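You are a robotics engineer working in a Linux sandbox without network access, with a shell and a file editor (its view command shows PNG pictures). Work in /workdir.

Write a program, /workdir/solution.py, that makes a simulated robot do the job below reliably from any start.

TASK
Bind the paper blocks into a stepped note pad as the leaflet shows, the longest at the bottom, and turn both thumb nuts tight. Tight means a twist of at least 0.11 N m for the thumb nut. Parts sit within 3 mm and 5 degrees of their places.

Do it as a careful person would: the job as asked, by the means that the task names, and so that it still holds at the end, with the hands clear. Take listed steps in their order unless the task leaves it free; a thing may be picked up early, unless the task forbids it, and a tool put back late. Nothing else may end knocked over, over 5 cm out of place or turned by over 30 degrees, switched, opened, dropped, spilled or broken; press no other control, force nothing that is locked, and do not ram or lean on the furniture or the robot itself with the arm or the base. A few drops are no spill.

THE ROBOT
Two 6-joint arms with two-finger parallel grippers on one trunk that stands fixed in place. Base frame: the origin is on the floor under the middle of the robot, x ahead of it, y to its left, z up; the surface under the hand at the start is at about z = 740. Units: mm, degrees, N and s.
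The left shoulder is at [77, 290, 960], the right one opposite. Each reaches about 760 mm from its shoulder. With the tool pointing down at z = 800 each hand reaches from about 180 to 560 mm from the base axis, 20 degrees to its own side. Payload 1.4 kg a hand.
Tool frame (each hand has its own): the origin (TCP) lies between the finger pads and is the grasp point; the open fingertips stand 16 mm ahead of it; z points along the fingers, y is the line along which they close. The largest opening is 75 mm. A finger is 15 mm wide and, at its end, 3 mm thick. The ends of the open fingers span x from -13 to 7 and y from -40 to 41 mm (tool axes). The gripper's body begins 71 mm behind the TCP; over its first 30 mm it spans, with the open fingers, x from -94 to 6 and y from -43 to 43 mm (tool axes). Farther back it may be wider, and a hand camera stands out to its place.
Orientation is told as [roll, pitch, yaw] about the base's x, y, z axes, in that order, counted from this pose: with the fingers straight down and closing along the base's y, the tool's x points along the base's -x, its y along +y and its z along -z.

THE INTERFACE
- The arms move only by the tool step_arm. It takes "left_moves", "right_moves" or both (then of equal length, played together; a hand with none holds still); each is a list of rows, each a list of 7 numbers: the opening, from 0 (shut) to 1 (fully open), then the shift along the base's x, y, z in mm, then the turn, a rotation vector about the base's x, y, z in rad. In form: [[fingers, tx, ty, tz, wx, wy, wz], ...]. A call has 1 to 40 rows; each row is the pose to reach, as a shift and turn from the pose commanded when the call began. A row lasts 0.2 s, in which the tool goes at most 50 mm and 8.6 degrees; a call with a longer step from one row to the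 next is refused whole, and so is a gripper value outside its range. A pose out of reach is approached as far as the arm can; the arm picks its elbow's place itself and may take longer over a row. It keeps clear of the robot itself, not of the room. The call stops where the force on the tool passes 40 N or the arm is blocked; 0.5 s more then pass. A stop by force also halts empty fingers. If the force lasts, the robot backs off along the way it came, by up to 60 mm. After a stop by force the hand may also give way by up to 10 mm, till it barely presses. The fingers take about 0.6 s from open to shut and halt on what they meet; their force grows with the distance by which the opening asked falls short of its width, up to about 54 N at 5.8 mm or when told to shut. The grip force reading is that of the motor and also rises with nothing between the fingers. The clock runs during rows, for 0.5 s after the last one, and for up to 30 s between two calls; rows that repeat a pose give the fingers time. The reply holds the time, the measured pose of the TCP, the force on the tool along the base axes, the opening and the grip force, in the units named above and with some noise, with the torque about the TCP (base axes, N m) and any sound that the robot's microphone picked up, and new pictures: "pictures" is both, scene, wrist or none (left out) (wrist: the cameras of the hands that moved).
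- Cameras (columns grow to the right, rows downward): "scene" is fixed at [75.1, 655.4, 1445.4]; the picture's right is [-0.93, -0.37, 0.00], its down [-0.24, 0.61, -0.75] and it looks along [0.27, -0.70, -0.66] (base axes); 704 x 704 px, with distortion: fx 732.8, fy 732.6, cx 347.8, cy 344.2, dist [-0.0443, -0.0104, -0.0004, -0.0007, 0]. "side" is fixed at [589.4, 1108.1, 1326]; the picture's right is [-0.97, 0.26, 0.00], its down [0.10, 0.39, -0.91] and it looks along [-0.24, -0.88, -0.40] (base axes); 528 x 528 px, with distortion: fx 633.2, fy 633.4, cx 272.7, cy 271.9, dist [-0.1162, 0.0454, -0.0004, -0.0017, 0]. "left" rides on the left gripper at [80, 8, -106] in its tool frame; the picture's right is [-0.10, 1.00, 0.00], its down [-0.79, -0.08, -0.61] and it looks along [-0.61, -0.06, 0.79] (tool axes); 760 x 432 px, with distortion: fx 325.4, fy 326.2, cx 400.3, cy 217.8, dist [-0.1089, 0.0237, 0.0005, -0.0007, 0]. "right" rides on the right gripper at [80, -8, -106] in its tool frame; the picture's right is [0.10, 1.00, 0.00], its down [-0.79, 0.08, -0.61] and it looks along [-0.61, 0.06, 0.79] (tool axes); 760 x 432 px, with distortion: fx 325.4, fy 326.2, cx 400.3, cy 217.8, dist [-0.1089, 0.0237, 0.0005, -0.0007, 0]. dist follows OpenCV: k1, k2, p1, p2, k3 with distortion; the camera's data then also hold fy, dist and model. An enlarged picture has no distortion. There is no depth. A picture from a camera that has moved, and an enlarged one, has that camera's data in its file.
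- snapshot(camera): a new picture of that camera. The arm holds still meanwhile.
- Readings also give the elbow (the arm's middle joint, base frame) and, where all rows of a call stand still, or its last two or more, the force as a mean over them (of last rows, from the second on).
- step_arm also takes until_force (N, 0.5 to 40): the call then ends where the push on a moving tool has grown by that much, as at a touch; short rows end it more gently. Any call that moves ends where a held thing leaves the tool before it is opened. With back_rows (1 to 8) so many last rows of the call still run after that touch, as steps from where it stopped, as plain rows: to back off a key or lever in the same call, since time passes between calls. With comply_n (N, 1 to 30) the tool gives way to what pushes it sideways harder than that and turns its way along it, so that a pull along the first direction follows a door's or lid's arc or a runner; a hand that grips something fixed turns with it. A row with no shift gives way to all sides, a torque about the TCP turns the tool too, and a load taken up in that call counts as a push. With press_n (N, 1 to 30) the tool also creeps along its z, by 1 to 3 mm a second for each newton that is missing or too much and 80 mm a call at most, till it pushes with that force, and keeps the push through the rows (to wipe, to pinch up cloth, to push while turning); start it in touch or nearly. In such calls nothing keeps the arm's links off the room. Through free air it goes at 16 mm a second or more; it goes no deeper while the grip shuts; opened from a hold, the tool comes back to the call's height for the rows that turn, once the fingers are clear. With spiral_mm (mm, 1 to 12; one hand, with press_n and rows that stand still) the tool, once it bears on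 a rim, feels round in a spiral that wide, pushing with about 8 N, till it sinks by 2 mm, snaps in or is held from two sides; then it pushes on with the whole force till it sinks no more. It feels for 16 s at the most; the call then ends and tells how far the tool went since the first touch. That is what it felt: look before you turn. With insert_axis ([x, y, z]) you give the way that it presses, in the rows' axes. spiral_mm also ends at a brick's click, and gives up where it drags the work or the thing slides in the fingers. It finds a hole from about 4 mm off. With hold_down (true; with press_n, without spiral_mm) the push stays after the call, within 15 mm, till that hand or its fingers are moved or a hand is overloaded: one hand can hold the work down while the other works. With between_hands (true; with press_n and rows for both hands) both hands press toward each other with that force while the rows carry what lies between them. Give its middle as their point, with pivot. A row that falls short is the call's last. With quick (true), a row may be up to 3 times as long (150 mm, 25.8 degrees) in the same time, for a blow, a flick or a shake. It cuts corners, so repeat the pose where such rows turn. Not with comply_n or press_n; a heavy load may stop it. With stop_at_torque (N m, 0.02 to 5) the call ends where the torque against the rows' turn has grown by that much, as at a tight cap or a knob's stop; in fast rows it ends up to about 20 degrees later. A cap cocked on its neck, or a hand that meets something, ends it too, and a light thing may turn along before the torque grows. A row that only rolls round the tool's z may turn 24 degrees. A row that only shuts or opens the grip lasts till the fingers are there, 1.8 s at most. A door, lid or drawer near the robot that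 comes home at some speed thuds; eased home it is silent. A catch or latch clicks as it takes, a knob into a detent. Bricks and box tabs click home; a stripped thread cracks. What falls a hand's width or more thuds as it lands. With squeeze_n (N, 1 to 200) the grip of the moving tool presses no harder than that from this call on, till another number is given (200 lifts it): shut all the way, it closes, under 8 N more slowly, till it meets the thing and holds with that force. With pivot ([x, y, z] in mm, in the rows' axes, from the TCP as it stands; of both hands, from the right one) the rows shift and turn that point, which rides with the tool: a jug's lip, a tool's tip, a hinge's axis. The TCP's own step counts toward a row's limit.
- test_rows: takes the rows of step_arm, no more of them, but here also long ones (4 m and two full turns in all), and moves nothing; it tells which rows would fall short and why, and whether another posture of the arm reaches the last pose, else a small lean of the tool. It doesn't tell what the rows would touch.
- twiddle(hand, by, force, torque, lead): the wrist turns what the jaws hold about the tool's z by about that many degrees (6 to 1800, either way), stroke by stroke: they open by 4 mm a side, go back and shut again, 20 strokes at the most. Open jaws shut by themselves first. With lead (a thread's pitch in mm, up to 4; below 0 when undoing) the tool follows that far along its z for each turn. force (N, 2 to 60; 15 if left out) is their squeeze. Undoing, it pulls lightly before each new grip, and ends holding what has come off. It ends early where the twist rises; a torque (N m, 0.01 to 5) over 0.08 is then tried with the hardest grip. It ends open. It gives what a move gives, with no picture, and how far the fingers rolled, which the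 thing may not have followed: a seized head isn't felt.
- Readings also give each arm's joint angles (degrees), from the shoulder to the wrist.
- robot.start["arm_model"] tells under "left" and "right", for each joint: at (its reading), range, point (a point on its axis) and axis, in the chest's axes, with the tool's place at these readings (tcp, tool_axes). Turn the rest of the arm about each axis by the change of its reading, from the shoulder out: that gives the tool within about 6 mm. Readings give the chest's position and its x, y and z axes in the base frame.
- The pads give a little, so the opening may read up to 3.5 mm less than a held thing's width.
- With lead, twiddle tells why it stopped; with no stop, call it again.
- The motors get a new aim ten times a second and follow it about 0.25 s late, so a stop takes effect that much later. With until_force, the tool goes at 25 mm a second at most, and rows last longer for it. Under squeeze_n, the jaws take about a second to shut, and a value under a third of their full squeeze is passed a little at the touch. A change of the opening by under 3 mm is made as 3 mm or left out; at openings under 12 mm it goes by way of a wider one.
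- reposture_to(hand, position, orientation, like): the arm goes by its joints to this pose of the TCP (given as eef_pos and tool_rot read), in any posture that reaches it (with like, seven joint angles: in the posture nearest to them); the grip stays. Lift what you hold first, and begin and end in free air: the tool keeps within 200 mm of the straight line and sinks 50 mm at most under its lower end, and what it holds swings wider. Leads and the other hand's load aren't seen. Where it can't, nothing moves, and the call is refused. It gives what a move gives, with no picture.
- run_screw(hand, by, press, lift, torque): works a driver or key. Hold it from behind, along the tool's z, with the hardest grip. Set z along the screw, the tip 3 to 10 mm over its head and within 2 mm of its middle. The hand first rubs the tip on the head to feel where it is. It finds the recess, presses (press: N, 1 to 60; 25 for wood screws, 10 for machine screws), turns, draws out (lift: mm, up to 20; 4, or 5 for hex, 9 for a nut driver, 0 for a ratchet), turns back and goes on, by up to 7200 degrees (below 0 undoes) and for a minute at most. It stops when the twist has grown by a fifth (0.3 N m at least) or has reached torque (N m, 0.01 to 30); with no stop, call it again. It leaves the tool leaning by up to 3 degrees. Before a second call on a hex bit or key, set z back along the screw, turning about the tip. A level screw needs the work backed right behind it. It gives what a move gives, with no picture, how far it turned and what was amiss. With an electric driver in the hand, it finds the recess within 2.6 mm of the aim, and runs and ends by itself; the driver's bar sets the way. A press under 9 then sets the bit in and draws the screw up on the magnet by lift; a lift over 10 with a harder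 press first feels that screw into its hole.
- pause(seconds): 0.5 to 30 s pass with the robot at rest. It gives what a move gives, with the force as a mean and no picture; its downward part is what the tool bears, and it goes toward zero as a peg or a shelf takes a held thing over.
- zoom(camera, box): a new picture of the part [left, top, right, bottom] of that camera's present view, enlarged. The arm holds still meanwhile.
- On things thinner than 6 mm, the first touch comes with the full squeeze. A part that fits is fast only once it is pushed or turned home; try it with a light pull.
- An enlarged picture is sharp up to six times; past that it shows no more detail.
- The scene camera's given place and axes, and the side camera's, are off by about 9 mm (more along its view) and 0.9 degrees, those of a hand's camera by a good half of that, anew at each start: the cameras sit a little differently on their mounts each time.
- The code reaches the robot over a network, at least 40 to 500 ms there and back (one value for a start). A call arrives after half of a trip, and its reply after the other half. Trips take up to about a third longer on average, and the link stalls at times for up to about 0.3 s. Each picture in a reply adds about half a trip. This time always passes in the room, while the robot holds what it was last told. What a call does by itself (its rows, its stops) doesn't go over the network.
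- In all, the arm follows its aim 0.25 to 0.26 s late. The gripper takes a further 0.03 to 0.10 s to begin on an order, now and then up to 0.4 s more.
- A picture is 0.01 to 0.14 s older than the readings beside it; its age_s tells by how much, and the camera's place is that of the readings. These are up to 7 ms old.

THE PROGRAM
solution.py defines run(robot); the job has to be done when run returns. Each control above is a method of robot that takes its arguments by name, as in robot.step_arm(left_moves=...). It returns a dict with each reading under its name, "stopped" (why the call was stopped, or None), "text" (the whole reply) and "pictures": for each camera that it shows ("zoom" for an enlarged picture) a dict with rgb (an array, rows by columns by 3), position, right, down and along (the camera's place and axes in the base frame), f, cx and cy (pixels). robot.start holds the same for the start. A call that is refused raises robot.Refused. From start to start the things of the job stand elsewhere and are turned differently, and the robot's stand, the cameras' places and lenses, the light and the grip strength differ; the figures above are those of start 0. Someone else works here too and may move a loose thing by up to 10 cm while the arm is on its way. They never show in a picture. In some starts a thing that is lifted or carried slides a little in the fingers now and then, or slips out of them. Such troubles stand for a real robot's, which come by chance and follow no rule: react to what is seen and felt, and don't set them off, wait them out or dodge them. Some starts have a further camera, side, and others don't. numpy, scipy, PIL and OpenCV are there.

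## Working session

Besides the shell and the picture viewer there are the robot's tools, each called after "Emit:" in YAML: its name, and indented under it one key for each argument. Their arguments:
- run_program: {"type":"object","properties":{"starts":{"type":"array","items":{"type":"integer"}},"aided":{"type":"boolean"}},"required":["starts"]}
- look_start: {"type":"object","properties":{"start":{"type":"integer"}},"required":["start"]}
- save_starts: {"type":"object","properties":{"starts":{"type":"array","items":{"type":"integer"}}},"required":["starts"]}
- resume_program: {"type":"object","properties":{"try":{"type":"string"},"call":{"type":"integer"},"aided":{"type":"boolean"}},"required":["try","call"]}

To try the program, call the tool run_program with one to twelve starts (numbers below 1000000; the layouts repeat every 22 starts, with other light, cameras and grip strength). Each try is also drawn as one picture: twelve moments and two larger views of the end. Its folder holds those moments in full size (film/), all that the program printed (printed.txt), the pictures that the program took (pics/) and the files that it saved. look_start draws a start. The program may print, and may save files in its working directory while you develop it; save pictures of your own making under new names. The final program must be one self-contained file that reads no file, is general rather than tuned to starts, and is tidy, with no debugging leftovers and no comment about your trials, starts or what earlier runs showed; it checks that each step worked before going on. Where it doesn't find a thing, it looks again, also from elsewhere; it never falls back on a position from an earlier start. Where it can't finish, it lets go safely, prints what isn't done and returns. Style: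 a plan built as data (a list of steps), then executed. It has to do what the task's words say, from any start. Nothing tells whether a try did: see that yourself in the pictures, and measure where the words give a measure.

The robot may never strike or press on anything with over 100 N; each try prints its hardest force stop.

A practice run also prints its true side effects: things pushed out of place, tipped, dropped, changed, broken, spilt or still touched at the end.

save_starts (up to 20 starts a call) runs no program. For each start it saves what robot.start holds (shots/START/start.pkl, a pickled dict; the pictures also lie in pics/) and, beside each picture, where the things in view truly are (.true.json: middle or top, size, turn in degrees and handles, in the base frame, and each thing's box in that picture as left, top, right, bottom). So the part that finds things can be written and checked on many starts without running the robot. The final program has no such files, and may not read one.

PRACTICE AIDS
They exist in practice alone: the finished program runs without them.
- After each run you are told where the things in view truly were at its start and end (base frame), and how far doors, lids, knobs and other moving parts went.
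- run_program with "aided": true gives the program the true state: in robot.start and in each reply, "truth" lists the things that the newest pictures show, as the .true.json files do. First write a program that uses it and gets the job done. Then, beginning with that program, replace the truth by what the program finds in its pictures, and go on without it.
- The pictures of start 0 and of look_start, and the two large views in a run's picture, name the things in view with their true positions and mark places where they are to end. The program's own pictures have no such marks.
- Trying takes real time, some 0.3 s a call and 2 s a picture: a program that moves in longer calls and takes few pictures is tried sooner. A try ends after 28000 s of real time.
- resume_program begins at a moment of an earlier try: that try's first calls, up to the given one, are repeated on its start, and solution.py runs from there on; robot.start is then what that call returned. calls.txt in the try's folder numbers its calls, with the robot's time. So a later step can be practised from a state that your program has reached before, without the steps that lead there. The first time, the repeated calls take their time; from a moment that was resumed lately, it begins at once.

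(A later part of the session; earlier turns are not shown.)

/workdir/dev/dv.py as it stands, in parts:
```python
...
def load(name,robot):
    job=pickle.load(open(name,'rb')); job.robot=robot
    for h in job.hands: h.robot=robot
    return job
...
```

```bash
cd /workdir; cat src/c_view.py src/d_jig.py src/e_hand.py
```

```text
# ---------------------------------------------------------------- pictures

def camera_pose(shot):
    return frame(rot(rotvec(np.array([shot["right"], shot["down"], shot["along"]]).T)), shot["position"])


class View:
    """A picture with its lens and its camera's pose in the job frame."""

    def __init__(self, shot, pose):
        self.rgb, self.pose = shot["rgb"], pose
        self.focal = np.array([shot["f"], shot.get("fy", shot["f"])], float)
        self.centre = np.array([shot["cx"], shot["cy"]], float)
        self.dist = np.array(shot.get("dist", np.zeros(5)), float)
        self.image = cv2.GaussianBlur(self.rgb.astype(np.float32), (0, 0), 0.7)
        self.free = np.ones(self.rgb.shape[:2], np.uint8)       # zero where the hand is in the way
        self.free[:3] = self.free[-3:] = self.free[:, :3] = self.free[:, -3:] = 0
        self.fields = {}

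    def project(self, points, pose=None):
        pose = self.pose if pose is None else pose
        local = (np.asarray(points, float) - pose[:3, 3]) @ pose[:3, :3]
        depth = np.maximum(local[..., 2], 1e-3)
        x, y = local[..., 0] / depth, local[..., 1] / depth
        k1, k2, p1, p2, k3 = self.dist
        r2 = np.minimum(x * x + y * y, 3.0)
        gain = 1 + r2 * (k1 + r2 * (k2 + r2 * k3))
        bent = np.stack([x * gain + 2 * p1 * x * y + p2 * (r2 + 2 * x * x),
                         y * gain + p1 * (r2 + 2 * y * y) + 2 * p2 * x * y], -1)
        return np.clip(bent * self.focal + self.centre, -2e4, 2e4)

    def sample(self, pixels, image=None, method=cv2.INTER_LINEAR):
        shape = pixels.shape[:-1]
        grid = pixels.reshape(shape[0], -1, 2).astype(np.float32)
        values = cv2.remap(self.image if image is None else image, grid, None, method)
        return values.reshape(shape + values.shape[2:])

    def shows(self, pixels):
        return self.sample(pixels, self.free, cv2.INTER_NEAREST) > 0

    def directions(self, blur):
        """For each pixel, the direction across the edges near it (as a doubled angle) times their clearness."""
        if blur not in self.fields:
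            logs = np.log(self.image + 20)
            dx, dy = (cv2.Sobel(logs, -1, k, 1 - k, scale=1 / 8) for k in (1, 0))
            field = np.dstack([(dx * dx - dy * dy).sum(2), (2 * dx * dy).sum(2)])
            field *= (self.free / ((dx * dx + dy * dy).sum(2) + 0.05 ** 2))[..., None]
            self.fields[blur] = cv2.GaussianBlur(field, (0, 0), blur)
        return self.fields[blur]

    def cover(self, points, grow=5):
        """Leave out what lies behind the hull of these points."""
        ahead = (points - self.pose[:3, 3]) @ self.pose[:3, 2] > 5
        if ahead.sum() > 2:
            hull = cv2.convexHull(self.project(points[ahead]).astype(np.int32))
            cv2.fillConvexPoly(self.free, hull, 0)
            cv2.polylines(self.free, [hull], True, 0, 2 * grow)


# An edge is a row of: point, direction, kind.
STEP, RIDGE, DARK_LEFT = 0, 1, 2


def segment(a, b, spacing, kind=STEP, trim=1.0):
    a, b = np.array(a, float), np.array(b, float)
    length = norm(b - a)
    count = max(1, round(length / spacing))
    places = trim + (length - 2 * trim) * (np.arange(count) + 0.5) / count
    return np.c_[a + np.outer(places, b - a) / length, np.tile((b - a) / length, (count, 1)), np.full(count, kind)]


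def ring(centre, radius, count):
    angle = (np.arange(count) + 0.5) * 2 * np.pi / count
    out = np.c_[np.cos(angle), np.sin(angle), np.zeros(count)]
    return np.c_[centre + radius * out, np.cross(Z, out), np.full(count, STEP)]


def corners(box):
    return np.array([(x, y, z) for z in box[4:6] for x, y in
                     ((box[0], box[2]), (box[1], box[2]), (box[1], box[3]), (box[0], box[3]))], float)


def box_edges(box, spacing):
    c = corners(box)
    return np.vstack([segment(c[level + k], c[level + (k + 1) % 4], spacing) for level in (0, 4) for k in range(4)])


def flanks(centre, radius, low, high, eye, spacing):
    """The two outlines of an upright cylinder as seen from the eye."""
    toward = np.r_[eye[:2] - centre[:2], 0]
    lean = min(radius / norm(toward), 0.9)
    toward /= norm(toward)
    places = [np.r_[centre[:2], 0] + radius * (lean * toward + way * np.sqrt(1 - lean ** 2) * np.cross(Z, toward))
              for way in (1, -1)]
    return np.vstack([segment(place + Z * low, place + Z * high, spacing, trim=0.3) for place in places])


def hidden(points, eye, boxes):
    boxes = np.array(boxes, float).reshape(-1, 6)
    sight = eye - points
    sight = np.where(abs(sight) < 1e-6, 1e-6, sight)[:, None]
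    a, b = (boxes[:, 0::2] + 0.15 - points[:, None]) / sight, (boxes[:, 1::2] - 0.15 - points[:, None]) / sight
    enter, leave = np.minimum(a, b).max(2), np.maximum(a, b).min(2)
    return ((enter < leave) & (leave > 0) & (enter < 1)).any(1)


def edge_peaks(view, edges, camera, reach):
    """Across each edge: where the picture changes most, and how clearly."""
    at = view.project(edges[:, :3], camera)
    along = view.project(edges[:, :3] + 0.1 * edges[:, 3:6], camera) - at
    along /= norm(along, axis=1)[:, None] + 1e-9
    across, steps = np.c_[-along[:, 1], along[:, 0]], np.arange(-reach - 2, reach + 2.01, 0.5)
    line = at[:, None] + steps[None, :, None] * across[:, None]
    colour = sum(view.sample(line + k * along[:, None], method=cv2.INTER_CUBIC) for k in (-1.5, 0, 1.5)) / 3
    grey = colour.mean(2)
    level = cv2.blur(grey, (17, 1))[:, 4:-4] + 20
    change = colour[:, 5:-3] - colour[:, 3:-5]
    before, here, after = grey[:, :-8], grey[:, 4:-4], grey[:, 8:]
    ridge = 0.9 * (2 * here - before - after) * (here > np.maximum(before, after))
    kind = edges[:, 6:7]
    response = np.where(kind == STEP, norm(change, axis=2), np.where(kind == RIDGE, ridge, -1.7 * change.mean(2)))
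    a, b, c = response[:, :-2], response[:, 1:-1], response[:, 2:]
    peak = (b > a) & (b >= c)
    places = steps[5:-5] + 0.25 * (a - c) / np.where(peak, a - 2 * b + c, -1) * peak
    contrast = b / level[:, 1:-1]
    return at, across, places, peak * (contrast > 0.03) * contrast ** 2 / (contrast ** 2 + 0.08 ** 2)


def fit_edges(sights, pose, prior, widths, expected=None):
    """Fit a body's pose to its edges in some views.

    sights: pairs of a view and the edges (in the body's frame) to look for in it; prior: covariance
    of the pose about the expected one, in the body's frame; widths: search widths in pixels, wide
    to narrow. Returns the pose, the information gained, and the share of edges that were found.
    """
    expected, trust = pose if expected is None else expected, inv(prior)
    probes = np.array([0.1, 0.1, 0.1, 0.001, 0.001, 0.001])
    for width in widths:
        found = []
        for view, edges in sights:
            camera = inv(pose) @ view.pose
            edges = edges[view.shows(view.project(edges[:, :3], camera))]
            if len(edges):
                at, across, places, weights = edge_peaks(view, edges, camera, int(2.5 * width) + 2)
                slope = [((view.project(edges[:, :3], inv(twist(probe)) @ camera) - at) * across).sum(1)
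                         for probe in np.diag(probes)]
                found.append((np.array(slope).T / probes, places, weights))
        if not found:
            return expected, np.zeros((6, 6)), 0.0
        slope, places, weights = map(np.vstack, zip(*found))
        away, change = offset(inv(expected) @ pose, np.eye(4)), np.zeros(6)
        for _ in range(6):
            pull = weights * np.exp(-0.5 * ((places - (slope @ change)[:, None]) / width) ** 2)
            mass = pull.sum(1)
            target, sure = (pull * places).sum(1) / (mass + 1e-9), mass / (mass + 0.15)
            scaled = slope.T * sure / (2 * width) ** 2
            change = np.linalg.solve(scaled @ slope + trust, scaled @ target - trust @ away)
        pose = pose @ twist(change)
    return pose, scaled @ slope, float(np.mean(sure * (abs(target - slope @ change) < width)))


def edge_scores(view, edges, poses, blur):
    """How well the edges lie along the picture's own edges, for a body at each of many poses."""
    scores, field = [], view.directions(blur)
    for batch in batches(poses):
        at, ahead = (view.project(spread_out(batch, edges[:, :3] + step * edges[:, 3:6])) for step in (0, 0.1))
        dx, dy = np.moveaxis(ahead - at, -1, 0)
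        seen = view.sample(at, field)
        scores.append(((seen[..., 0] * (dy * dy - dx * dx) - seen[..., 1] * 2 * dx * dy) / (dx * dx + dy * dy + 1e-12)).mean(1))
    return np.concatenate(scores)


def carried(pose):
    """Matrix that turns a small twist in this pose's own frame into one about the outer origin."""
    turn = pose[:3, :3]
    return np.block([[turn, np.cross(pose[:3, 3], turn.T).T], [np.zeros((3, 3)), turn]])


def spread_of(shift, turn):
    """Covariance of a pose from standard deviations in mm and degrees."""
    return np.diag(np.r_[np.broadcast_to(shift, 3), rad(np.broadcast_to(turn, 3))] ** 2)


# ---------------------------------------------------------------- the gripper as its own camera sees it

FINGER = np.array([(-47.9, 0.2, -45), (-27.0, 0.2, -15), (-20.0, 0.2, 0), (-5.7, 0.2, 16), (5.2, 0.2, 16),
                   (5.2, 3.0, 16), (4.8, 6.6, -2.9), (4.6, 8.2, -10.8), (3.9, 23.1, -45)])
FINGER_ROOT = np.array([(5, 0, -72), (5, 26, -55), (5, 12, -72), (-60, 0, -60)])
PALM = (-94, 6, -45, 45, -72, -57)


def finger(points, opening, way):
    return (points + Y * opening / 2) * (1, way, 1)


def finger_edges(opening):
    outlines = [finger(FINGER, opening, way)[::way] for way in (1, -1)]
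    return np.vstack([segment(a, b, 1.2, DARK_LEFT, 0.6) for line in outlines for a, b in zip(line, line[1:])])


def cover_hand(view, pose, opening):
    for way in (1, -1):
        for points in (FINGER[1:-1], np.r_[FINGER[[0, 1, -2, -1]], FINGER_ROOT, [(5, 0, -12)]]):
            view.cover(apply(pose, finger(points, opening, way)), 4)
    view.cover(apply(pose, corners(PALM)))


# ---------------------------------------------------------------- the jig
# Job frame: origin on the table under the middle of the back board, x toward the posts, z up.

TABLE_HEIGHT = 740
MAT, MAT_TOP, TABLE_FRONT = (-183, 106, -330, 330), 0.85, -203
RACK, RACK_TOP, RAIL_TOP, RAILS = (-143, 80, 68, 304), 4, 14, (72, 19, -74, -89, -128)
BOARD = (-72, 72, -30, 30, 0, 8)
POST_X, POST_Y, POST_TOP, POST_RADIUS = 59, 20, 46, 2.4


def jig_boxes():
    boxes = [BOARD]
    for way in (1, -1):
        span = sorted((way * RACK[2], way * RACK[3]))
        boxes += [(*RACK[:2], *span, 0, RACK_TOP)] + [(x - 3, x + 3, *span, RACK_TOP, RAIL_TOP) for x in RAILS]
        boxes += [(-40, 40, *sorted((way * 30.4, way * 41.5)), 0, 7.6), (*sorted((way * 72.4, way * 83.5)), -20, 20, 0, 7.6)]
    return boxes


def jig_lines():
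    outline = corners((*MAT, MAT_TOP, MAT_TOP))[:4]
    lines = [box_edges(box, 4 if abs(box[2]) < 60 else 8) for box in JIG_BOXES]
    lines += [segment(outline[k - 1], outline[k], 8) for k in range(4)]
    lines += [segment((TABLE_FRONT, -400, 0), (TABLE_FRONT, 400, 0), 10)]
    lines += [segment((x, -315, MAT_TOP), (x, 315, MAT_TOP), 6, RIDGE) for x in np.arange(-158.4, 93, 50)]
    lines += [segment((-167, y, MAT_TOP), (93, y, MAT_TOP), 6, RIDGE) for y in np.arange(-285.2, 315, 50)]
    return np.vstack(lines)


JIG_BOXES = jig_boxes()
JIG_LINES = jig_lines()


def jig_edges(eye, things=()):
    """The jig's edges that the eye sees past the jig itself and past things, given as (pose, box)."""
    posts = [flanks(np.array([POST_X, y]), POST_RADIUS, 10, 39, eye, 3) for y in (POST_Y, -POST_Y)]
    edges = np.vstack([JIG_LINES] + posts)
    edges = edges[~hidden(edges[:, :3], eye, JIG_BOXES)]
    for pose, box in things:
        grown = np.array(box) + (-1.5, 1.5, -1.5, 1.5, -1, 1)
        edges = edges[~hidden(apply(inv(pose), edges[:, :3]), apply(inv(pose), eye), grown)]
    return edges


def jig_pattern():
    """Points on the jig, each with whether it is wood (or paper) rather than dark mat."""
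    x, y = (g.ravel() for g in np.meshgrid(np.arange(-198, 100, 7.0), np.arange(-343, 346, 7.0)))
    raised = np.any([(x > b[0]) & (x < b[1]) & (y > b[2]) & (y < b[3]) for b in JIG_BOXES], 0)
    wood = raised | (x < MAT[0]) | (abs(y) > MAT[3])
    keep = (x < 60) | (abs(y) < RACK[2])
    return np.c_[x, y, 6.0 * raised][keep], wood[keep] * 1.0


PATTERN, PATTERN_WOOD = jig_pattern()


def pattern_matcher(view, blur, stride=1):
    """A function that tells how well the pattern of wood and mat fits the view, for the jig at each of some poses."""
    colour = cv2.GaussianBlur(view.image, (0, 0), 1) + 8
    vivid = np.ptp(colour, axis=2) / colour.max(2)
    warm = np.maximum((colour[..., 0] - colour[..., 2]) / (colour[..., 0] + colour[..., 2]), vivid - 0.45)
    free = view.free.astype(np.float32)
    warm = cv2.GaussianBlur(warm.clip(-0.2, 0.25) * free, (0, 0), blur) / (cv2.GaussianBlur(free, (0, 0), blur) + 1e-3)
    layers, wood = np.dstack([warm, free]), PATTERN_WOOD[::stride]

    def match(poses):
        points = spread_out(poses, PATTERN[::stride])
        value, seen = np.moveaxis(view.sample(view.project(points), layers), -1, 0)
        weight = seen / np.maximum(((points - view.pose[:3, 3]) ** 2).sum(2), 1)
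        weight /= weight.sum(1, keepdims=True) + 1e-12
        a, b = (x - (weight * x).sum(1, keepdims=True) for x in (value, wood))
        ab, aa, bb = ((weight * x).sum(1) for x in (a * b, a * a, b * b))
        return ab / np.sqrt(aa * bb + 1e-9) * np.minimum(1, 2.5 * seen.mean(1))
    return lambda poses: np.concatenate([match(batch) for batch in batches(poses)])


def guess_jig(views, count=4):
    """The likeliest poses of the jig on the table, from views in the base frame."""
    poses = np.array([flat((x, y, TABLE_HEIGHT), yaw) for x in range(340, 641, 20) for y in range(-420, 421, 20)
                      for yaw in range(-60, 61, 10)])
    matchers = [pattern_matcher(view, 5, 7) for view in views]
    scores, guesses = sum(np.maximum(match(poses), 0) ** 2 for match in matchers), []
    steps = np.array([flat((x, y, 0), yaw) for x in range(-15, 16, 5) for y in range(-15, 16, 5) for yaw in range(-8, 9, 2)])
    for _ in range(count):
        best = poses[np.argmax(scores)]
        scores[norm(poses[:, :3, 3] - best[:3, 3], axis=1) < 70] = -1
        near = sum(np.maximum(match(best @ steps), 0) ** 2 for match in matchers)
        guesses.append((near.max(), best @ steps[np.argmax(near)]))
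    LOG("jig", None, None, None, *[(round(g[0], 2), np.round(g[1][:2, 3]).tolist(), round(yaw_of(g[1]))) for g in guesses])
    return [pose for _, pose in sorted(guesses, key=lambda guess: -guess[0])]


def align_roughly(view):
    """The jig's pose that best fits its pattern in a view whose camera may be turned and shifted somewhat."""
    def nudged(pose, x):
        return view.pose @ twist(x) @ inv(view.pose) @ pose

    turns = rad(np.arange(-8, 8.1, 2))
    poses = [nudged(np.eye(4), np.r_[0, 0, 0, a, b, c]) for a in turns for b in turns for c in turns[1:-1]]
    best = poses[np.argmax(pattern_matcher(view, 5, 3)(poses))]
    scale = np.array([4, 4, 4, 0.012, 0.012, 0.012])
    for blur in (4, 2):
        match = pattern_matcher(view, blur)
        fit = minimize(lambda x: 2e-4 * x @ x - match([nudged(best, x * scale)])[0], np.zeros(6), method="Powell",
                       options=dict(xtol=0.05, ftol=1e-3))
        best = nudged(best, fit.x * scale)
    return best


# ---------------------------------------------------------------- an arm with its camera

FOUND = 0.4          # share of a body's edges that must be seen


class Hand(Arm):
    """An arm that finds itself in the job frame with its own camera."""

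    def view_of(self, shot):
        pose = self.pose
        view = View(shot, pose @ self.mount @ inv(self.read_mount) @ inv(self.read_pose) @ camera_pose(shot))
        cover_hand(view, pose, self.opening)
        return view

    def snapshot(self):
        return self.robot.snapshot(camera=self.name)["pictures"][self.name]

    def enlarge(self, view, points, margin=12):
        """An enlarged picture of where these points lie in the view."""
        pixels = view.project(points)
        size = np.array(view.rgb.shape[1::-1], float)
        middle = (pixels.min(0) + pixels.max(0)) / 2
        half = size / 2 * np.clip(((np.ptp(pixels, axis=0) + 2 * margin) / size).max(), 1 / 6, 1)
        middle = np.clip(middle, half, size - half)
        box = [int(round(v)) for v in (*(middle - half), *(middle + half))]
        return self.robot.zoom(camera=self.name, box=box)["pictures"]["zoom"]

    def find_fingers(self, shot):
        """Find how the camera sits on the hand, from the outline of the fingers."""
        view, edges = View(shot, self.mount), finger_edges(self.opening)
        grey = cv2.GaussianBlur(np.log(view.image.mean(2) + 10), (0, 0), 1.5)
        along = view.project(edges[:, :3] + 0.1 * edges[:, 3:6]) - view.project(edges[:, :3])
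        across = 2 * np.c_[-along[:, 1], along[:, 0]] / norm(along, axis=1)[:, None]

        def contrast(pose):
            at = view.project(edges[:, :3], pose)
            return np.clip(view.sample((at - across)[None], grey) - view.sample((at + across)[None], grey), -0.3, 0.5).mean()

        steps = np.arange(-10, 10.1, 1)
        view.pose = max((self.mount @ frame(origin=(a, b, 1.5 * c)) for a in steps for b in steps for c in steps[1::3]),
                        key=contrast)
        prior = carried(view.pose) @ spread_of((5, 5, 8), 0.5) @ carried(view.pose).T
        pose, _, _ = fit_edges([(view, edges)], np.eye(4), prior, (2, 1.5, 1, 0.7))
        close = self.enlarge(view, apply(pose, edges[edges[:, 2] > -20, :3]))
        close = View(close, view.pose @ inv(camera_pose(shot)) @ camera_pose(close))
        pose, _, share = fit_edges([(view, edges), (close, edges)], pose, prior, (2, 1.5, 1.5), np.eye(4))
        if share > 0.55:
            self.mount = inv(pose) @ view.pose
        return share

    def locate(self, shots, things=(), rough=False):
        """Learn where the hand truly is from the jig in its pictures. Returns the views and the share of edges found."""
        views = [self.view_of(shot) for shot in shots]
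        pose, slope = self.pose, self.sensitivity()
        to_job = carried(frame(origin=pose[:3, 3]))
        prior = to_job @ (slope @ self.doubt @ slope.T) @ to_job.T * 4
        guess = align_roughly(views[0]) if rough else np.eye(4)
        edges = jig_edges(apply(inv(guess), views[0].pose[:3, 3]), things)
        widths = (4, 3, 2, 1.5, 1, 0.7, 0.7)
        seen, information, share = fit_edges([(views[0], edges)], guess, prior, widths, np.eye(4))
        if len(views) > 1:
            seen, information, _ = fit_edges([(view, edges) for view in views], seen, prior, widths[3:], np.eye(4))
        if share > FOUND:
            self.learn(inv(seen) @ pose, inv(to_job.T @ information @ to_job + inv(spread_of(50, 20))) + spread_of(0.05, 0.02))
            for view in views:
                view.pose = inv(seen) @ view.pose
        return views, share
```

```bash
cd /workdir; cat src/f_parts.py src/h_job.py
```

```text
# ---------------------------------------------------------------- the parts
# A part's frame: origin in the middle of its underside, x toward its holes, z up.

HOLE_RADIUS, HOLE_INSET, WIDTH = 3.25, 10.5, 56
NUT_RADIUS, NUT_HEIGHT, COLLAR_RADIUS, COLLAR_HEIGHT = 8, 15, 5.5, 5
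PLATES = [          # name, length, thickness
    ("purple paper block", 134, 3), ("blue paper block", 126, 3), ("teal paper block", 118, 3),
    ("green paper block", 110, 3), ("yellow paper block", 102, 3), ("orange paper block", 94, 3),
    ("red paper block", 86, 3), ("pink paper block", 78, 3), ("front cover", 70, 2), ("binding bar", 22, 5)]


class Plate:
    """A paper block, the cover or the bar: a flat box with two holes."""

    def __init__(self, name, length, thickness):
        self.name, self.length, self.thickness = name, length, thickness
        self.box = (-length / 2, length / 2, -WIDTH / 2, WIDTH / 2, 0, thickness)
        self.two_way = length < WIDTH           # the bar has its holes along its middle
        self.holes = X * (0 if self.two_way else length / 2 - HOLE_INSET)
        self.pose = None

    def edges(self, eye):
        rims = [ring(self.holes + (0, y, self.thickness), HOLE_RADIUS, 12) for y in (POST_Y, -POST_Y)]
        edges = np.vstack([box_edges(self.box, 1.5)] + rims)
        return edges[~hidden(edges[:, :3], eye, self.box)]

    def grips(self):
        """Ways to hold it: cost, place of the fingertips' lowest corner, heading, width."""
        if self.two_way:
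            return [(cost + dear, flat((0, 0, 0), yaw) @ flat((-2.5, 0, -depth)), width)
                    for dear, yaw, width in ((0, 0, WIDTH), (0, 180, WIDTH), (30, 90, self.length), (30, -90, self.length))
                    for cost, depth in ((0, 2), (2, -0.7), (25, -2))]
        return [(cost + 0.25 * abs(x + 4) + 0.5 * max(0, x - self.holes[0] + 25), flat((x, 0, -depth)), WIDTH)
                for x in np.arange(-28, 21, 4.0) if x > 8 - self.length / 2
                for cost, depth in ((0, 4.5), (25, 1.5), (50, -0.5))]


class Nut:
    """A thumb nut."""
    name, two_way, holes = "thumb nut", False, np.zeros(3)
    box = (-NUT_RADIUS, NUT_RADIUS, -NUT_RADIUS, NUT_RADIUS, 0, NUT_HEIGHT)

    def __init__(self):
        self.pose = None

    def edges(self, eye):
        rims = np.vstack([ring(np.zeros(3), COLLAR_RADIUS, 36), ring(Z * COLLAR_HEIGHT, NUT_RADIUS - 0.15, 48)])
        edges = np.vstack([rims[((eye - rims[:, :3]) * rims[:, :3] * (1, 1, 0)).sum(1) > 0],
                           flanks(np.zeros(3), COLLAR_RADIUS, 0, COLLAR_HEIGHT, eye, 0.7)])
        sight = eye - edges[:, :3]
        under = edges[:, :2] + sight[:, :2] * (COLLAR_HEIGHT - edges[:, 2:3]) / np.maximum(sight[:, 2:], 1e-3)
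        return np.vstack([edges[norm(under, axis=1) > NUT_RADIUS - 0.3], ring(Z * NUT_HEIGHT, NUT_RADIUS - 0.7, 48),
                          flanks(np.zeros(3), NUT_RADIUS - 0.1, COLLAR_HEIGHT, NUT_HEIGHT - 1, eye, 1)])


def fit_part(part, views, pose, prior, widths=(3, 2, 1.5, 1), expected=None):
    """Fit a part's pose to views. Returns the pose and the share of its edges that were found."""
    sights = [(view, part.edges(apply(inv(pose), view.pose[:3, 3]))) for view in views]
    pose, _, share = fit_edges(sights, pose, prior, widths, expected)
    return pose, share


def fit_held(part, views, hand, hold, slack):
    """Fit a part that lies between the fingers and may have slid or tipped there by about slack (mm, degrees)."""
    tool_pose = views[0].pose @ inv(hand.mount)
    for view in views:
        view.pose = views[0].pose
    centred = hold.copy()
    centred[1, 3] = 0
    slides, tips = np.linspace(-slack, slack, 13), rad(np.linspace(-slack, slack, 7))
    poses = [tool_pose @ frame(rot(Y * tip), TIP + (x, 0, z)) @ shifted(centred, -TIP) for x in slides for z in slides for tip in tips]
    edges = part.edges(apply(inv(tool_pose @ hold), views[0].pose[:3, 3]))[::2]
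    scores = sum(edge_scores(view, edges, poses, slack / 4 * (1 + 2 * k)) for k, view in enumerate(views))
    starts = [tool_pose @ centred] + [poses[k] for k in np.argsort(-scores)[:4]]
    axes = np.kron(np.eye(2), hold[:3, :3])
    prior = axes.T @ spread_of((slack, 0.6, slack), (1.2, slack, 1.2)) @ axes
    return max((fit_part(part, views, start, prior, (4, 3, 2, 1.5, 1)) for start in starts), key=lambda fit: fit[1])


# ---------------------------------------------------------------- room for the hand

LEAFLET_FOOT, LEAFLET_LEAN, WALL = 101.5, rad(27), -470
TIP = np.array([5.2, 0, 16])            # the fingertips' lowest corner when the tool leans forward
HAND_CORNERS = corners((-94, 6, -56, 56, -101, -60))
TIP_POINTS = np.array([np.array(a) + (np.array(b) - a) * part for part in (0, 0.15, 0.3, 0.6, 1) for a, b in (
    ((5.2, 0, 16), (5, 0, -12)), ((5.2, 3, 16), (5, 8.5, -12)), ((0, 0, 16), (-10, 0, -12)), ((0, 3, 16), (-10, 7, -12)),
    ((-5.7, 0, 16), (-28, 0, -10)), ((-5.7, 3, 16), (-28, 4, -10)))])


def gripping(corner, tilt):
    """The tool's pose that puts the fingertips' lowest corner at the origin of this frame."""
    return corner @ tool((0, 0, 0), 0, tilt) @ frame(origin=-TIP)


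def pokes(points, things, side, above):
    """Whether a point comes within these margins of a thing, given as (pose, box)."""
    for pose, box in things:
        local = apply(inv(pose), points)
        if ((local > np.array(box[0::2]) - side) & (local < np.array(box[1::2]) + (side, side, above))).all(1).any():
            return True
    return False


def has_room(hand, pose, openings, things):
    """Whether the fingers, at these openings, the gripper and its camera are clear of the things and the room."""
    tips = apply(pose, np.vstack([TIP] + [finger(TIP_POINTS, opening, way) for opening in openings for way in (1, -1)])[len(openings) > 0:])
    body, camera = apply(pose, HAND_CORNERS), apply(pose, hand.mount[None, :3, 3])
    everything = np.vstack([tips, body, camera])
    if (everything[:, 0] - LEAFLET_FOOT - everything[:, 2] * np.tan(LEAFLET_LEAN) > -15).any():
        return False
    if tips[:, 2].min() < 0.2 or camera[0, 2] < 28 or everything[:, 1].min() < WALL:
        return False
    return not (pokes(tips, things, 1.5, 0.2) or pokes(body, things, 5, 5) or pokes(camera, things, 25, 22))


def elbow_bend(hand, poses):
    """The least bend of the elbow at these poses; 0 where one is out of reach or near a joint's limit."""
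    angles, least = hand.rest, 180
    for pose in poses:
        angles, miss = hand.solve(pose, angles, margin=4)
        if miss > 0.5:
            return 0
        least = min(least, angles[2])
    return least


FIXTURES = [(np.eye(4), box) for box in JIG_BOXES + [(*MAT, 0, MAT_TOP)]
            + [(POST_X - 3, POST_X + 3, y - 3, y + 3, 0, POST_TOP) for y in (POST_Y, -POST_Y)]]
NUT_CORNER = flat((-2, 0, 5.5))
TILTS = range(12, 49, 3)


def open_for(width):
    return min(width + 12, 75)


def choose_grip(hands, part, targets, things):
    """The best hand and hold that take the part from where it lies to the targets, or None.

    Returns the hand, the tool's pose in the part's frame, the width held and the targets as turned for it.
    """
    grips = part.grips()
    options = sorted((grip[0] + tilt + 3 * max(tilt - 36, 0), tilt, k) for k, grip in enumerate(grips) for tilt in TILTS)
    turns = [np.eye(4), flat((0, 0, 0), 180)][:1 + part.two_way]
    best, lowest = None, np.inf
    for cost, tilt, k in options:
        if cost >= lowest:
            break
        grip, width = gripping(grips[k][1], tilt), grips[k][2]
        pose = part.pose @ grip
        if not all(has_room(hands[0], shifted(pose, Z * lift), (width, open_for(width)), things) for lift in (0, 8)):
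            continue
        for hand in hands:
            taking = elbow_bend(hand, [pose, shifted(pose, Z * 45)])
            for turn in turns * int(taking > 28):
                placing = elbow_bend(hand, [target @ turn @ grip for target in targets])
                total = cost + max(60 - placing, 0) + 0.5 * max(50 - taking, 0) + 2 * (hand.way * pose[1, 3] < 0)
                if placing > 28 and total < lowest:
                    best, lowest = (hand, grip, width, [target @ turn for target in targets]), total
    return best


# ---------------------------------------------------------------- the job

CLEAR_HEIGHT = 85           # a hand whose TCP is this high passes over the posts and all else
PLATE_SQUEEZE, NUT_SQUEEZE = 10, 20


class Job:
    def __init__(self, robot):
        self.robot, self.hands, self.busy = robot, [], None
        self.plates = {row[0]: Plate(*row) for row in PLATES}
        self.nuts, self.level = [Nut(), Nut()], BOARD[5]

    def things(self, but=None):
        return [(part.pose, part.box) for part in [*self.plates.values(), *self.nuts]
                if part is not but and part.pose is not None]

    def park(self, hand):
        self.travel(hand, hand.to_job @ tool((250, 20 + 320 * hand.way, 970)))
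        self.busy = None

    def travel(self, hand, goal, **options):
        """Go to a pose over the top of everything, with the other hand out of the way."""
        if self.busy not in (None, hand):
            self.park(self.busy)
        self.busy = hand
        stops = [shifted(pose, Z * (CLEAR_HEIGHT - pose[2, 3])) for pose in (hand.pose, goal) if pose[2, 3] < CLEAR_HEIGHT]
        stopped = hand.go(*stops, goal, **options)
        if stopped:
            raise Trouble(f"the {hand.name} arm was stopped on its way: {stopped}")

    def inspect(self, hand, part, hold):
        """See where the hand is and how the part sits in it. Returns the part's pose in the tool's frame."""
        shot, pose = hand.snapshot(), hand.pose @ hold
        close = hand.enlarge(hand.view_of(shot), apply(pose, corners((-30, 12, -30, 30, 0, 4)) + part.holes), 25)
        views, share = hand.locate([shot, close], self.things(part) + [(pose, part.box)])
        pose, seen = fit_held(part, views, hand, hold, 5)
        LOG("inspect", part, views, pose, "%.2f %.2f" % (share, seen), "slip", offset(inv(hand.pose @ hold) @ pose, np.eye(4)),
            "at", np.r_[apply(pose, part.holes), rotvec(pose[:3, :3])])
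        part.pose = pose
        return inv(hand.pose) @ pose

    def take(self, part, hand, grip, width, squeeze):
        """Pick a part up with this hold on it. Returns the part's pose in the tool's frame."""
        self.travel(hand, shifted(part.pose @ grip, Z * 40), grip=open_for(width))
        views, share = hand.locate([hand.snapshot()], self.things())
        pose, seen = fit_part(part, views, part.pose, spread_of((3, 3, 1), (1, 1, 3)), (5, 4, 3, 2, 1.5, 1))
        LOG("hover", part, views, pose, hand.name, 180 - lean_of(grip), "%.2f %.2f" % (share, seen), offset(pose, part.pose))
        part.pose = pose
        goal = pose @ grip
        hand.go(hand.nose_up(shifted(goal, Z * 16), TIP, 1.8))
        for height in (7, 0, 0, 0):
            hand.glide(TIP, apply(goal, TIP) + Z * height, step=1.2)
            LOG("  down", None, None, None, offset(hand.pose, goal))
            if (abs(apply(inv(pose), apply(hand.pose, TIP)) - apply(grip, TIP)) < (2.5, 2, 1)).all():
                break
        hold = inv(hand.pose) @ pose
        hand.fingers(0, squeeze_n=squeeze)
        LOG("grip", None, None, None, hand.opening, offset(goal, hand.pose))
        hand.go(shifted(hand.pose, Z * 30))
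        return hold

    def lower_onto_posts(self, hand, part, hold, seat, depth):
        """Lower a held part, in line with its seat, till the posts' tips are this deep in its holes. Returns the hold."""
        spot = apply(seat, part.holes) * (1, 1, 0)

        def goal(height):
            return shifted(seat, Z * (height - seat[2, 3])) @ inv(hold)

        self.travel(hand, goal(POST_TOP + 14))
        hold = self.inspect(hand, part, hold)
        for _ in range(6):
            hand.go(hand.nose_up(goal(POST_TOP + 13), apply(hold, part.holes), 1.8))
            hand.glide(apply(hold, part.holes), spot + Z * (POST_TOP + 7), step=1.2)
            hold = self.inspect(hand, part, hold)
            hand.glide(apply(hold, part.holes), spot + Z * (POST_TOP + 2.5))
            LOG("  glide", None, None, None, apply(hand.pose @ hold, part.holes), hand.motors[2])
            hand.glide(apply(hold, part.holes), spot + Z * (POST_TOP - depth - 3), free=False)
            LOG("  glide", None, None, None, apply(hand.pose @ hold, part.holes), hand.motors[2])
            hold = self.inspect(hand, part, hold)
            if apply(part.pose, part.holes)[2] < POST_TOP - depth:
                return hold
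        raise Trouble(f"the {part.name} does not go onto the posts")

    def thread(self, part):
        """Put a plate over the posts and down on the stack."""
        seat = flat(np.array([POST_X, 0, self.level]) - part.holes)
        hand, grip, width, (seat, _) = choose_grip(self.hands, part, [seat, shifted(seat, Z * (POST_TOP + 12 - self.level))], FIXTURES + self.things(part))
        hold = self.take(part, hand, grip, width, PLATE_SQUEEZE)
        hold = self.lower_onto_posts(hand, part, hold, seat, 2.2)
        tips = -apply(inv(hold), TIP)[2]
        low = self.level + max(tips + 1.5, 0.5)
        if low < part.pose[2, 3] - 1.5:
            hand.go(shifted(seat, Z * (low - self.level)) @ inv(hold), step=3, free=False)
        hand.fingers(open_for(WIDTH))
        hand.go(shifted(hand.pose, Z * 50))
        part.pose = seat
        views, share = hand.locate([hand.snapshot()], self.things())
        pose, seen = fit_part(part, views, seat, spread_of(1.5, 1.5))
        LOG("placed", part, views, pose, "%.2f %.2f" % (share, seen), offset(pose, seat))
        self.level += part.thickness

    def stroke_plan(self, post):
        """The hand, its hold on a nut on this post, and the headings between which it can swing."""
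        plans = []
        for hand in self.hands:
            middle = hand.heading_to(post)
            for tilt in range(24, 49, 3):
                grip = gripping(NUT_CORNER, tilt)
                for half in (60, 50, 40, 30, 20):
                    poses = [flat(post, middle + part * half) @ grip for part in (-1, 0, 1)]
                    if elbow_bend(hand, poses) > 45 and all(has_room(hand, pose, [], FIXTURES[:-2]) for pose in poses):
                        plans.append((tilt + max(tilt - 39, 0) - half, hand, grip, (middle + half, middle - half)))
                        break
        if not plans:
            raise Trouble("no hand can turn the nut")
        return min(plans, key=lambda plan: plan[0])[1:]

    def swing(self, hand, grip, centre, to, step=7.5, **options):
        """Swing the hand about a nut's axis to a heading."""
        now = to + wrap(yaw_of(hand.pose) - to)
        headings = np.linspace(now, to, int(abs(to - now) / step) + 2)[1:]
        return hand.go(*[flat(centre, heading) @ grip for heading in headings], turn=8.0, **options)
```

```bash
cd /workdir; cat dev/dv.py dev/build.py dev/mont.py; cat solution.py; cat dev/t4.py; cat dev/t3.py
```

```text
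import sys,os,time,pickle,json,glob
sys.path.insert(0,'/workdir/dev')
from sol import *
from mont import mont
np.set_printoptions(precision=2,suppress=True,linewidth=170)
def show(e): return np.r_[e[:3],np.degrees(e[3:])]
def truth(st):
    th={}
    for f in glob.glob(f'/workdir/shots/{st%22}/pics/*.true.json'):
        for t in json.load(open(f))['things']: th[(t['name'],tuple(t['centre']))]=t
    return list(th.values())
def truejob(st):
    b=([t for t in truth(st) if t['name']=='back board']+[dict(centre=(543,10) if st%22==10 else (493,-90),yaw=-90)])[0]
    return flat((*b['centre'][:2],740),b['yaw']+90)
def draw(view,edges,pose=np.eye(4),sc=1,im=None,col=(0,255,0),mask=False):
    if im is None:
        im=(255*(view.rgb[...,::-1]/255.)**.75).astype(np.uint8)
        if mask: im[view.free==0,2]=90
        im=cv2.resize(im,None,fx=sc,fy=sc,interpolation=cv2.INTER_CUBIC)
    p=view.project(apply(pose,edges[:,:3])); ok=view.shows(p)
    for q in p[ok]:
        x,y=np.round((q+.5)*sc-.5).astype(int); im[y:y+1+(sc>1),x:x+1+(sc>1)]=col
    return im
NAMES=[('purple paper block',134,3),('blue paper block',126,3),('teal paper block',118,3),('green paper block',110,3),('yellow paper block',102,3),('orange paper block',94,3),('red paper block',86,3),('pink paper block',78,3),('front cover',70,2),('binding bar',22,5)]
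def trueparts(st):
    J=inv(truejob(st)); out=[]
    for n,l,t in NAMES:
        p=Plate(n,l,t); T=([x for x in truth(st) if x['name']==n]+[None])[0]
        if T is None: continue
        p.pose=J@flat((*T['centre'][:2],754 if l>30 else max(740.85,T['centre'][2]-2.5)),T['yaw']+90); out.append(p)
    return out
def calib(robot,st):
    job=truejob(st); L,R=Hand(robot,'left',job),Hand(robot,'right',job)
    for h,s in ((R,-1),(L,1)):
        h.go(tool((-100,s*120,170),0,10)); sh=h.snapshot()
        f=h.find_fingers(sh); v,share=h.locate([sh],rough=True)
        h.go(tool((-60,s*60,110),-s*20,25)); v,share2=h.locate([h.snapshot()]); print(h.name,'fingers %.2f jig %.2f %.2f'%(f,share,share2))
        h.go(tool((-100,s*120,170),0,10),tool((-200,s*270,200)))
    return L,R
def keep(name,*objs):
    rb=[o.robot for o in objs if hasattr(o,'robot')]
    for o in objs:
        if hasattr(o,'robot'): o.robot=None; o.reply=None
    pickle.dump(objs,open(name,'wb'))
    for o in objs:
        if hasattr(o,'robot'): o.robot=rb[0]
class Rec:
    """records replies (without pixels) for offline replay"""
    def __init__(s,robot):
        s.robot=robot; s.start=robot.start; s.Refused=robot.Refused; s.f=open('rec.pkl','wb'); pickle.dump(robot.start,s.f)
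    def __getattr__(s,name):
        def call(**k):
            try: r=getattr(s.robot,name)(**k)
            except s.Refused as e:
                pickle.dump((name,k,str(e)),s.f); s.f.flush(); raise
            q=dict(r); q['pictures']={c:{**p,'rgb':int(p['rgb'][::7,::7].sum())} for c,p in r.get('pictures',{}).items()}
            pickle.dump((name,k,q),s.f); s.f.flush(); return r
        return call
class End(Exception): pass
class Replay:
    class Refused(Exception): pass
    def __init__(s,d):
        s.d=d=sorted(glob.glob(f'/workdir/runs/{d}*'),key=len)[0]; f=open(d+'/rec.pkl','rb'); s.start=pickle.load(f); s.log=[]; s.i=0
        try:
            while 1: s.log.append(pickle.load(f))
        except EOFError: pass
        s.files=[x for x in sorted(glob.glob(d+'/pics/*.png'),key=lambda x:int(os.path.basename(x).split('_')[0])) if not os.path.basename(x).startswith('000_')]
        s.map={}; k=0
        for i,(n,a,r) in enumerate(s.log):
            if isinstance(r,dict):
                for c in r['pictures']:
                    while k<len(s.files) and not s.files[k].endswith('_'+c+'.png'): k+=1
                    if k<len(s.files): s.map[i,c]=s.files[k]; k+=1
    def get(s,i):
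        n,a,r=s.log[i]; r=dict(r); r['pictures']={c:{**p,'rgb':cv2.imread(s.map[i,c])[...,::-1].copy()} for c,p in r['pictures'].items()}
        for c,p in r['pictures'].items(): assert int(p['rgb'][::7,::7].sum())==s.log[i][2]['pictures'][c]['rgb']
        return r
    def __getattr__(s,name):
        def call(**k):
            if s.i>=len(s.log) or s.log[s.i][0]!=name: raise End(f'{s.i}: {name}')
            s.i+=1
            if isinstance(s.log[s.i-1][2],str): raise s.Refused(s.log[s.i-1][2])
            return s.get(s.i-1)
        return call
import sol
NPIC=[0]
def LOG(tag,part=None,views=None,pose=None,*a):
    f=lambda x:(np.array2string(show(x) if x.shape==(6,) else x,precision=1,suppress_small=True) if isinstance(x,np.ndarray) else '%.2f'%x if isinstance(x,float) else str(x))
    n=''
    if views is not None and SAVE[0]:
        NPIC[0]+=1; n='#%d'%NPIC[0]; os.makedirs('dbg',exist_ok=True)
        ims=[draw(v,part.edges(apply(inv(pose),v.pose[:3,3])),pose) if pose is not None else v.rgb[...,::-1] for v in views]
        mont(ims,cols=len(ims),out='dbg/%03d.jpg'%NPIC[0])
    line=' '.join([tag,n,part.name[:6] if part else '']+[f(x) for x in a])
    if QUIET[0]: open('log.txt','a').write(line+'\n')
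    else: print(line)
SAVE=[True]; QUIET=[True]
sol.LOG=LOG
def startno(): return int(os.getcwd().split('start')[-1].split('_')[0])
def dump(job,name):
    rb=job.robot; job.robot=None; rs=[h.reply for h in job.hands]
    for h in job.hands: h.robot=None; h.reply=None
    pickle.dump(job,open(name,'wb')); job.robot=rb
    for h,r in zip(job.hands,rs): h.robot=rb; h.reply=r
def load(name,robot):
    job=pickle.load(open(name,'rb')); job.robot=robot
    for h in job.hands: h.robot=robot
    return job
def shot_of(f):
    d=json.load(open(f[:-4]+'.json')); d['rgb']=cv2.imread(f)[...,::-1].copy(); return d
import glob,sys
src=''.join(open(f).read() for f in sorted(glob.glob('/workdir/src/[a-z]_*.py')))
open('/workdir/dev/sol.py','w').write(src)
if len(sys.argv)>1: open('/workdir/solution.py','w').write(src)
import cv2,sys,numpy as np
def mont(ims,cols=2,out='/workdir/pics/z.png',scale=1.0):
    ims=[cv2.imread(f) if isinstance(f,str) else f for f in ims]
    if scale!=1: ims=[cv2.resize(i,None,fx=scale,fy=scale,interpolation=cv2.INTER_AREA) for i in ims]
    h=max(i.shape[0] for i in ims); w=max(i.shape[1] for i in ims)
    rows=-(-len(ims)//cols); M=np.zeros((rows*h,cols*w,3),np.uint8)
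    for k,i in enumerate(ims): M[k//cols*h:k//cols*h+i.shape[0],k%cols*w:k%cols*w+i.shape[1]]=i if i.ndim==3 else i[...,None]
    cv2.imwrite(out,M)
if __name__=='__main__':
    d=sys.argv[1]; mont([f'{d}/pics/{n}.png' for n in sys.argv[2:]])
import sys; sys.path.insert(0,'/workdir/dev')
from dv import *
def run(robot):
    robot=Rec(robot); job=load('/workdir/runs/026_start1/nut.pkl',robot); n=job.nuts[1]; post=np.array([59,-20,39.])
    job.hands[0].go(shifted(job.hands[0].pose,Z*30)); job.nuts[0].pose=flat((59,20,39))
    h,grip,(a,b)=job.stroke_plan(post); tilt=180-lean_of(grip); print(h.name,tilt,a,b)
    n.pose=flat(n.pose[:3,3],h.heading_to(n.pose[:3,3]))
    hold=job.take(n,h,grip,16,25)
    hold=job.lower_onto_posts(h,n,hold,flat(post,a-20),0.7)
    def st(tag,*x):
        r=h.reply; LOG(tag,None,None,None,apply(h.pose@inv(grip),np.zeros(3))-c,'T',r[h.name+'_torque'][2],r['stopped'],'b',h.bias[:3],*x)
    c=np.r_[post[:2],44]
    job.swing(h,inv(hold),c-Z,b,free=False); hold=job.inspect(h,n,hold)
    for i in range(12):
        h.fingers(26); st('open'); job.swing(h,grip,c,a); st('back',h.friction*100)
        h.fingers(0,squeeze_n=15); st('shut'); c[2]-=.8*(a-b)/360
        job.swing(h,grip,c,b,free=False); st('turn')
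    dump(job,'nut.pkl')
from dv import *
QUIET[0]=False; import sol; out=[]; sol.LOG=lambda *a:out.append(a[4:])
for st in map(int,sys.argv[1:]):
    class R: start=pickle.load(open(f'/workdir/shots/{st}/start.pkl','rb'))
    H={n:Hand(R,n,np.eye(4)) for n in('left','right')}; t0=time.time()
    views=[H[c].view_of(s) if c in H else View(s,camera_pose(s)) for c,s in R.start['pictures'].items()]
    g=guess_jig(views); e=inv(truejob(st))@g[0]; sc=sorted([x[0] for x in out[-1]])[::-1]
    print(st,len(views),'err',e[:2,3].round(),round(yaw_of(e)),sc[:2],'%.0fs'%(time.time()-t0),flush=True)
import sys; sys.path.insert(0,'dev')
from dv import *
for st in (0,1,2,3,5,8,10,15,17):
    class Rb: start=pickle.load(open(f'shots/{st}/start.pkl','rb'))
    H=[Hand(Rb,n,truejob(st)) for n in('left','right')]; parts=trueparts(st); out=[]; t0=time.time()
    for i,p in enumerate(parts):
        tg=[flat(np.array([POST_X,0,z])-p.holes) for z in (14+3*i,58)]
        r=choose_grip(H,p,tg,FIXTURES+[(q.pose,q.box) for q in parts[i+1:] if not q.two_way])
        out.append(p.name[:4]+(' NONE' if r is None else ' %s t%.0f x%.0f z%.0f'%(r[0].name[0],180-lean_of(r[1]),r[1][0,3],apply(r[1],(5.2,0,16))[2])))
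    print(st,'%.0fs'%(time.time()-t0),' | '.join(out))
```

View /workdir/start0/pics/000_scene.png

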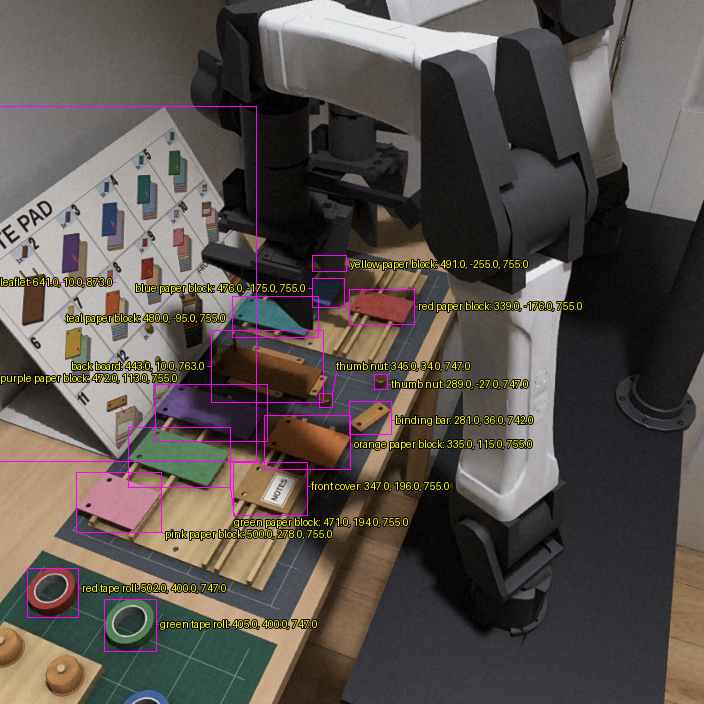

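```bash
cd /workdir; python3 - <<'E'
import pickle,numpy as np
s=pickle.load(open('shots/0/start.pkl','rb'))
for n in('left','right'):
    m=s['arm_model'][n]; print(n,np.round(m['at']),np.round(m['range']).tolist(),np.round(m['axis'],2).tolist(),np.round(m['point']).tolist())
print(s.keys())
E
ls runs | tail -5; cat runs/027_start1/calls.txt | head -20; df -h /workdir | tail -1; du -sh runs
```

```text
left [29. 13.  0. 83. 85. 90. 29.] [[-148.0, 173.0], [-88.0, 118.0], [0.0, 0.0], [2.0, 175.0], [-88.0, 88.0], [2.0, 178.0], [-118.0, 118.0]] [[0.0, 0.0, -1.0], [0.48, 0.88, 0.0], [0.0, 0.0, 0.0], [0.48, 0.88, 0.0], [0.48, 0.88, 0.0], [0.88, -0.48, -0.0], [0.0, 0.0, 1.0]] [[60.0, 300.0, -41.0], [78.0, 290.0, 0.0], [78.0, 290.0, 0.0], [129.0, 262.0, 257.0], [347.0, 141.0, 294.0], [382.0, 122.0, 220.0], [347.0, 141.0, 184.0]]
right [33. 20.  0. 87. 73. 90. 33.] [[-148.0, 173.0], [-88.0, 118.0], [0.0, 0.0], [2.0, 175.0], [-88.0, 88.0], [2.0, 178.0], [-118.0, 118.0]] [[0.0, 0.0, 1.0], [-0.55, 0.83, 0.0], [0.0, 0.0, 0.0], [-0.55, 0.83, 0.0], [-0.55, 0.83, 0.0], [-0.83, -0.55, -0.0], [-0.0, 0.01, -1.0]] [[60.0, -300.0, -41.0], [77.0, -289.0, 0.0], [77.0, -289.0, 0.0], [152.0, -240.0, 248.0], [362.0, -101.0, 235.0], [395.0, -79.0, 161.0], [362.0, -100.0, 126.0]]
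dict_keys(['stopped', 'text', 'time', 'left_eef_pos', 'left_tool_rot', 'left_wrist_force', 'left_torque', 'left_opening', 'left_finger_force', 'left_joint angles', 'left_elbow', 'right_eef_pos', 'right_tool_rot', 'right_wrist_force', 'right_torque', 'right_opening', 'right_finger_force', 'right_joint angles', 'right_elbow', 'chest position', 'chest axes', 'pictures', 'arm_model'])
023_start1
024_start1
025_start1
026_start1
027_start1
1 1.9 s step_arm
2 2.1 s snapshot
3 2.6 s zoom
4 5.3 s step_arm
5 5.5 s snapshot
6 8.8 s step_arm
7 10.8 s step_arm
8 11.0 s snapshot
9 11.5 s zoom
10 14.3 s step_arm
11 14.5 s snapshot
12 17.9 s step_arm
13 21.6 s step_arm
14 21.8 s snapshot
15 23.6 s step_arm
16 25.3 s step_arm
17 27.2 s step_arm
18 29.7 s step_arm
19 31.2 s step_arm
20 33.6 s step_arm
/dev/vda        252G  2.7G   79G   4% /
819M	runs
```

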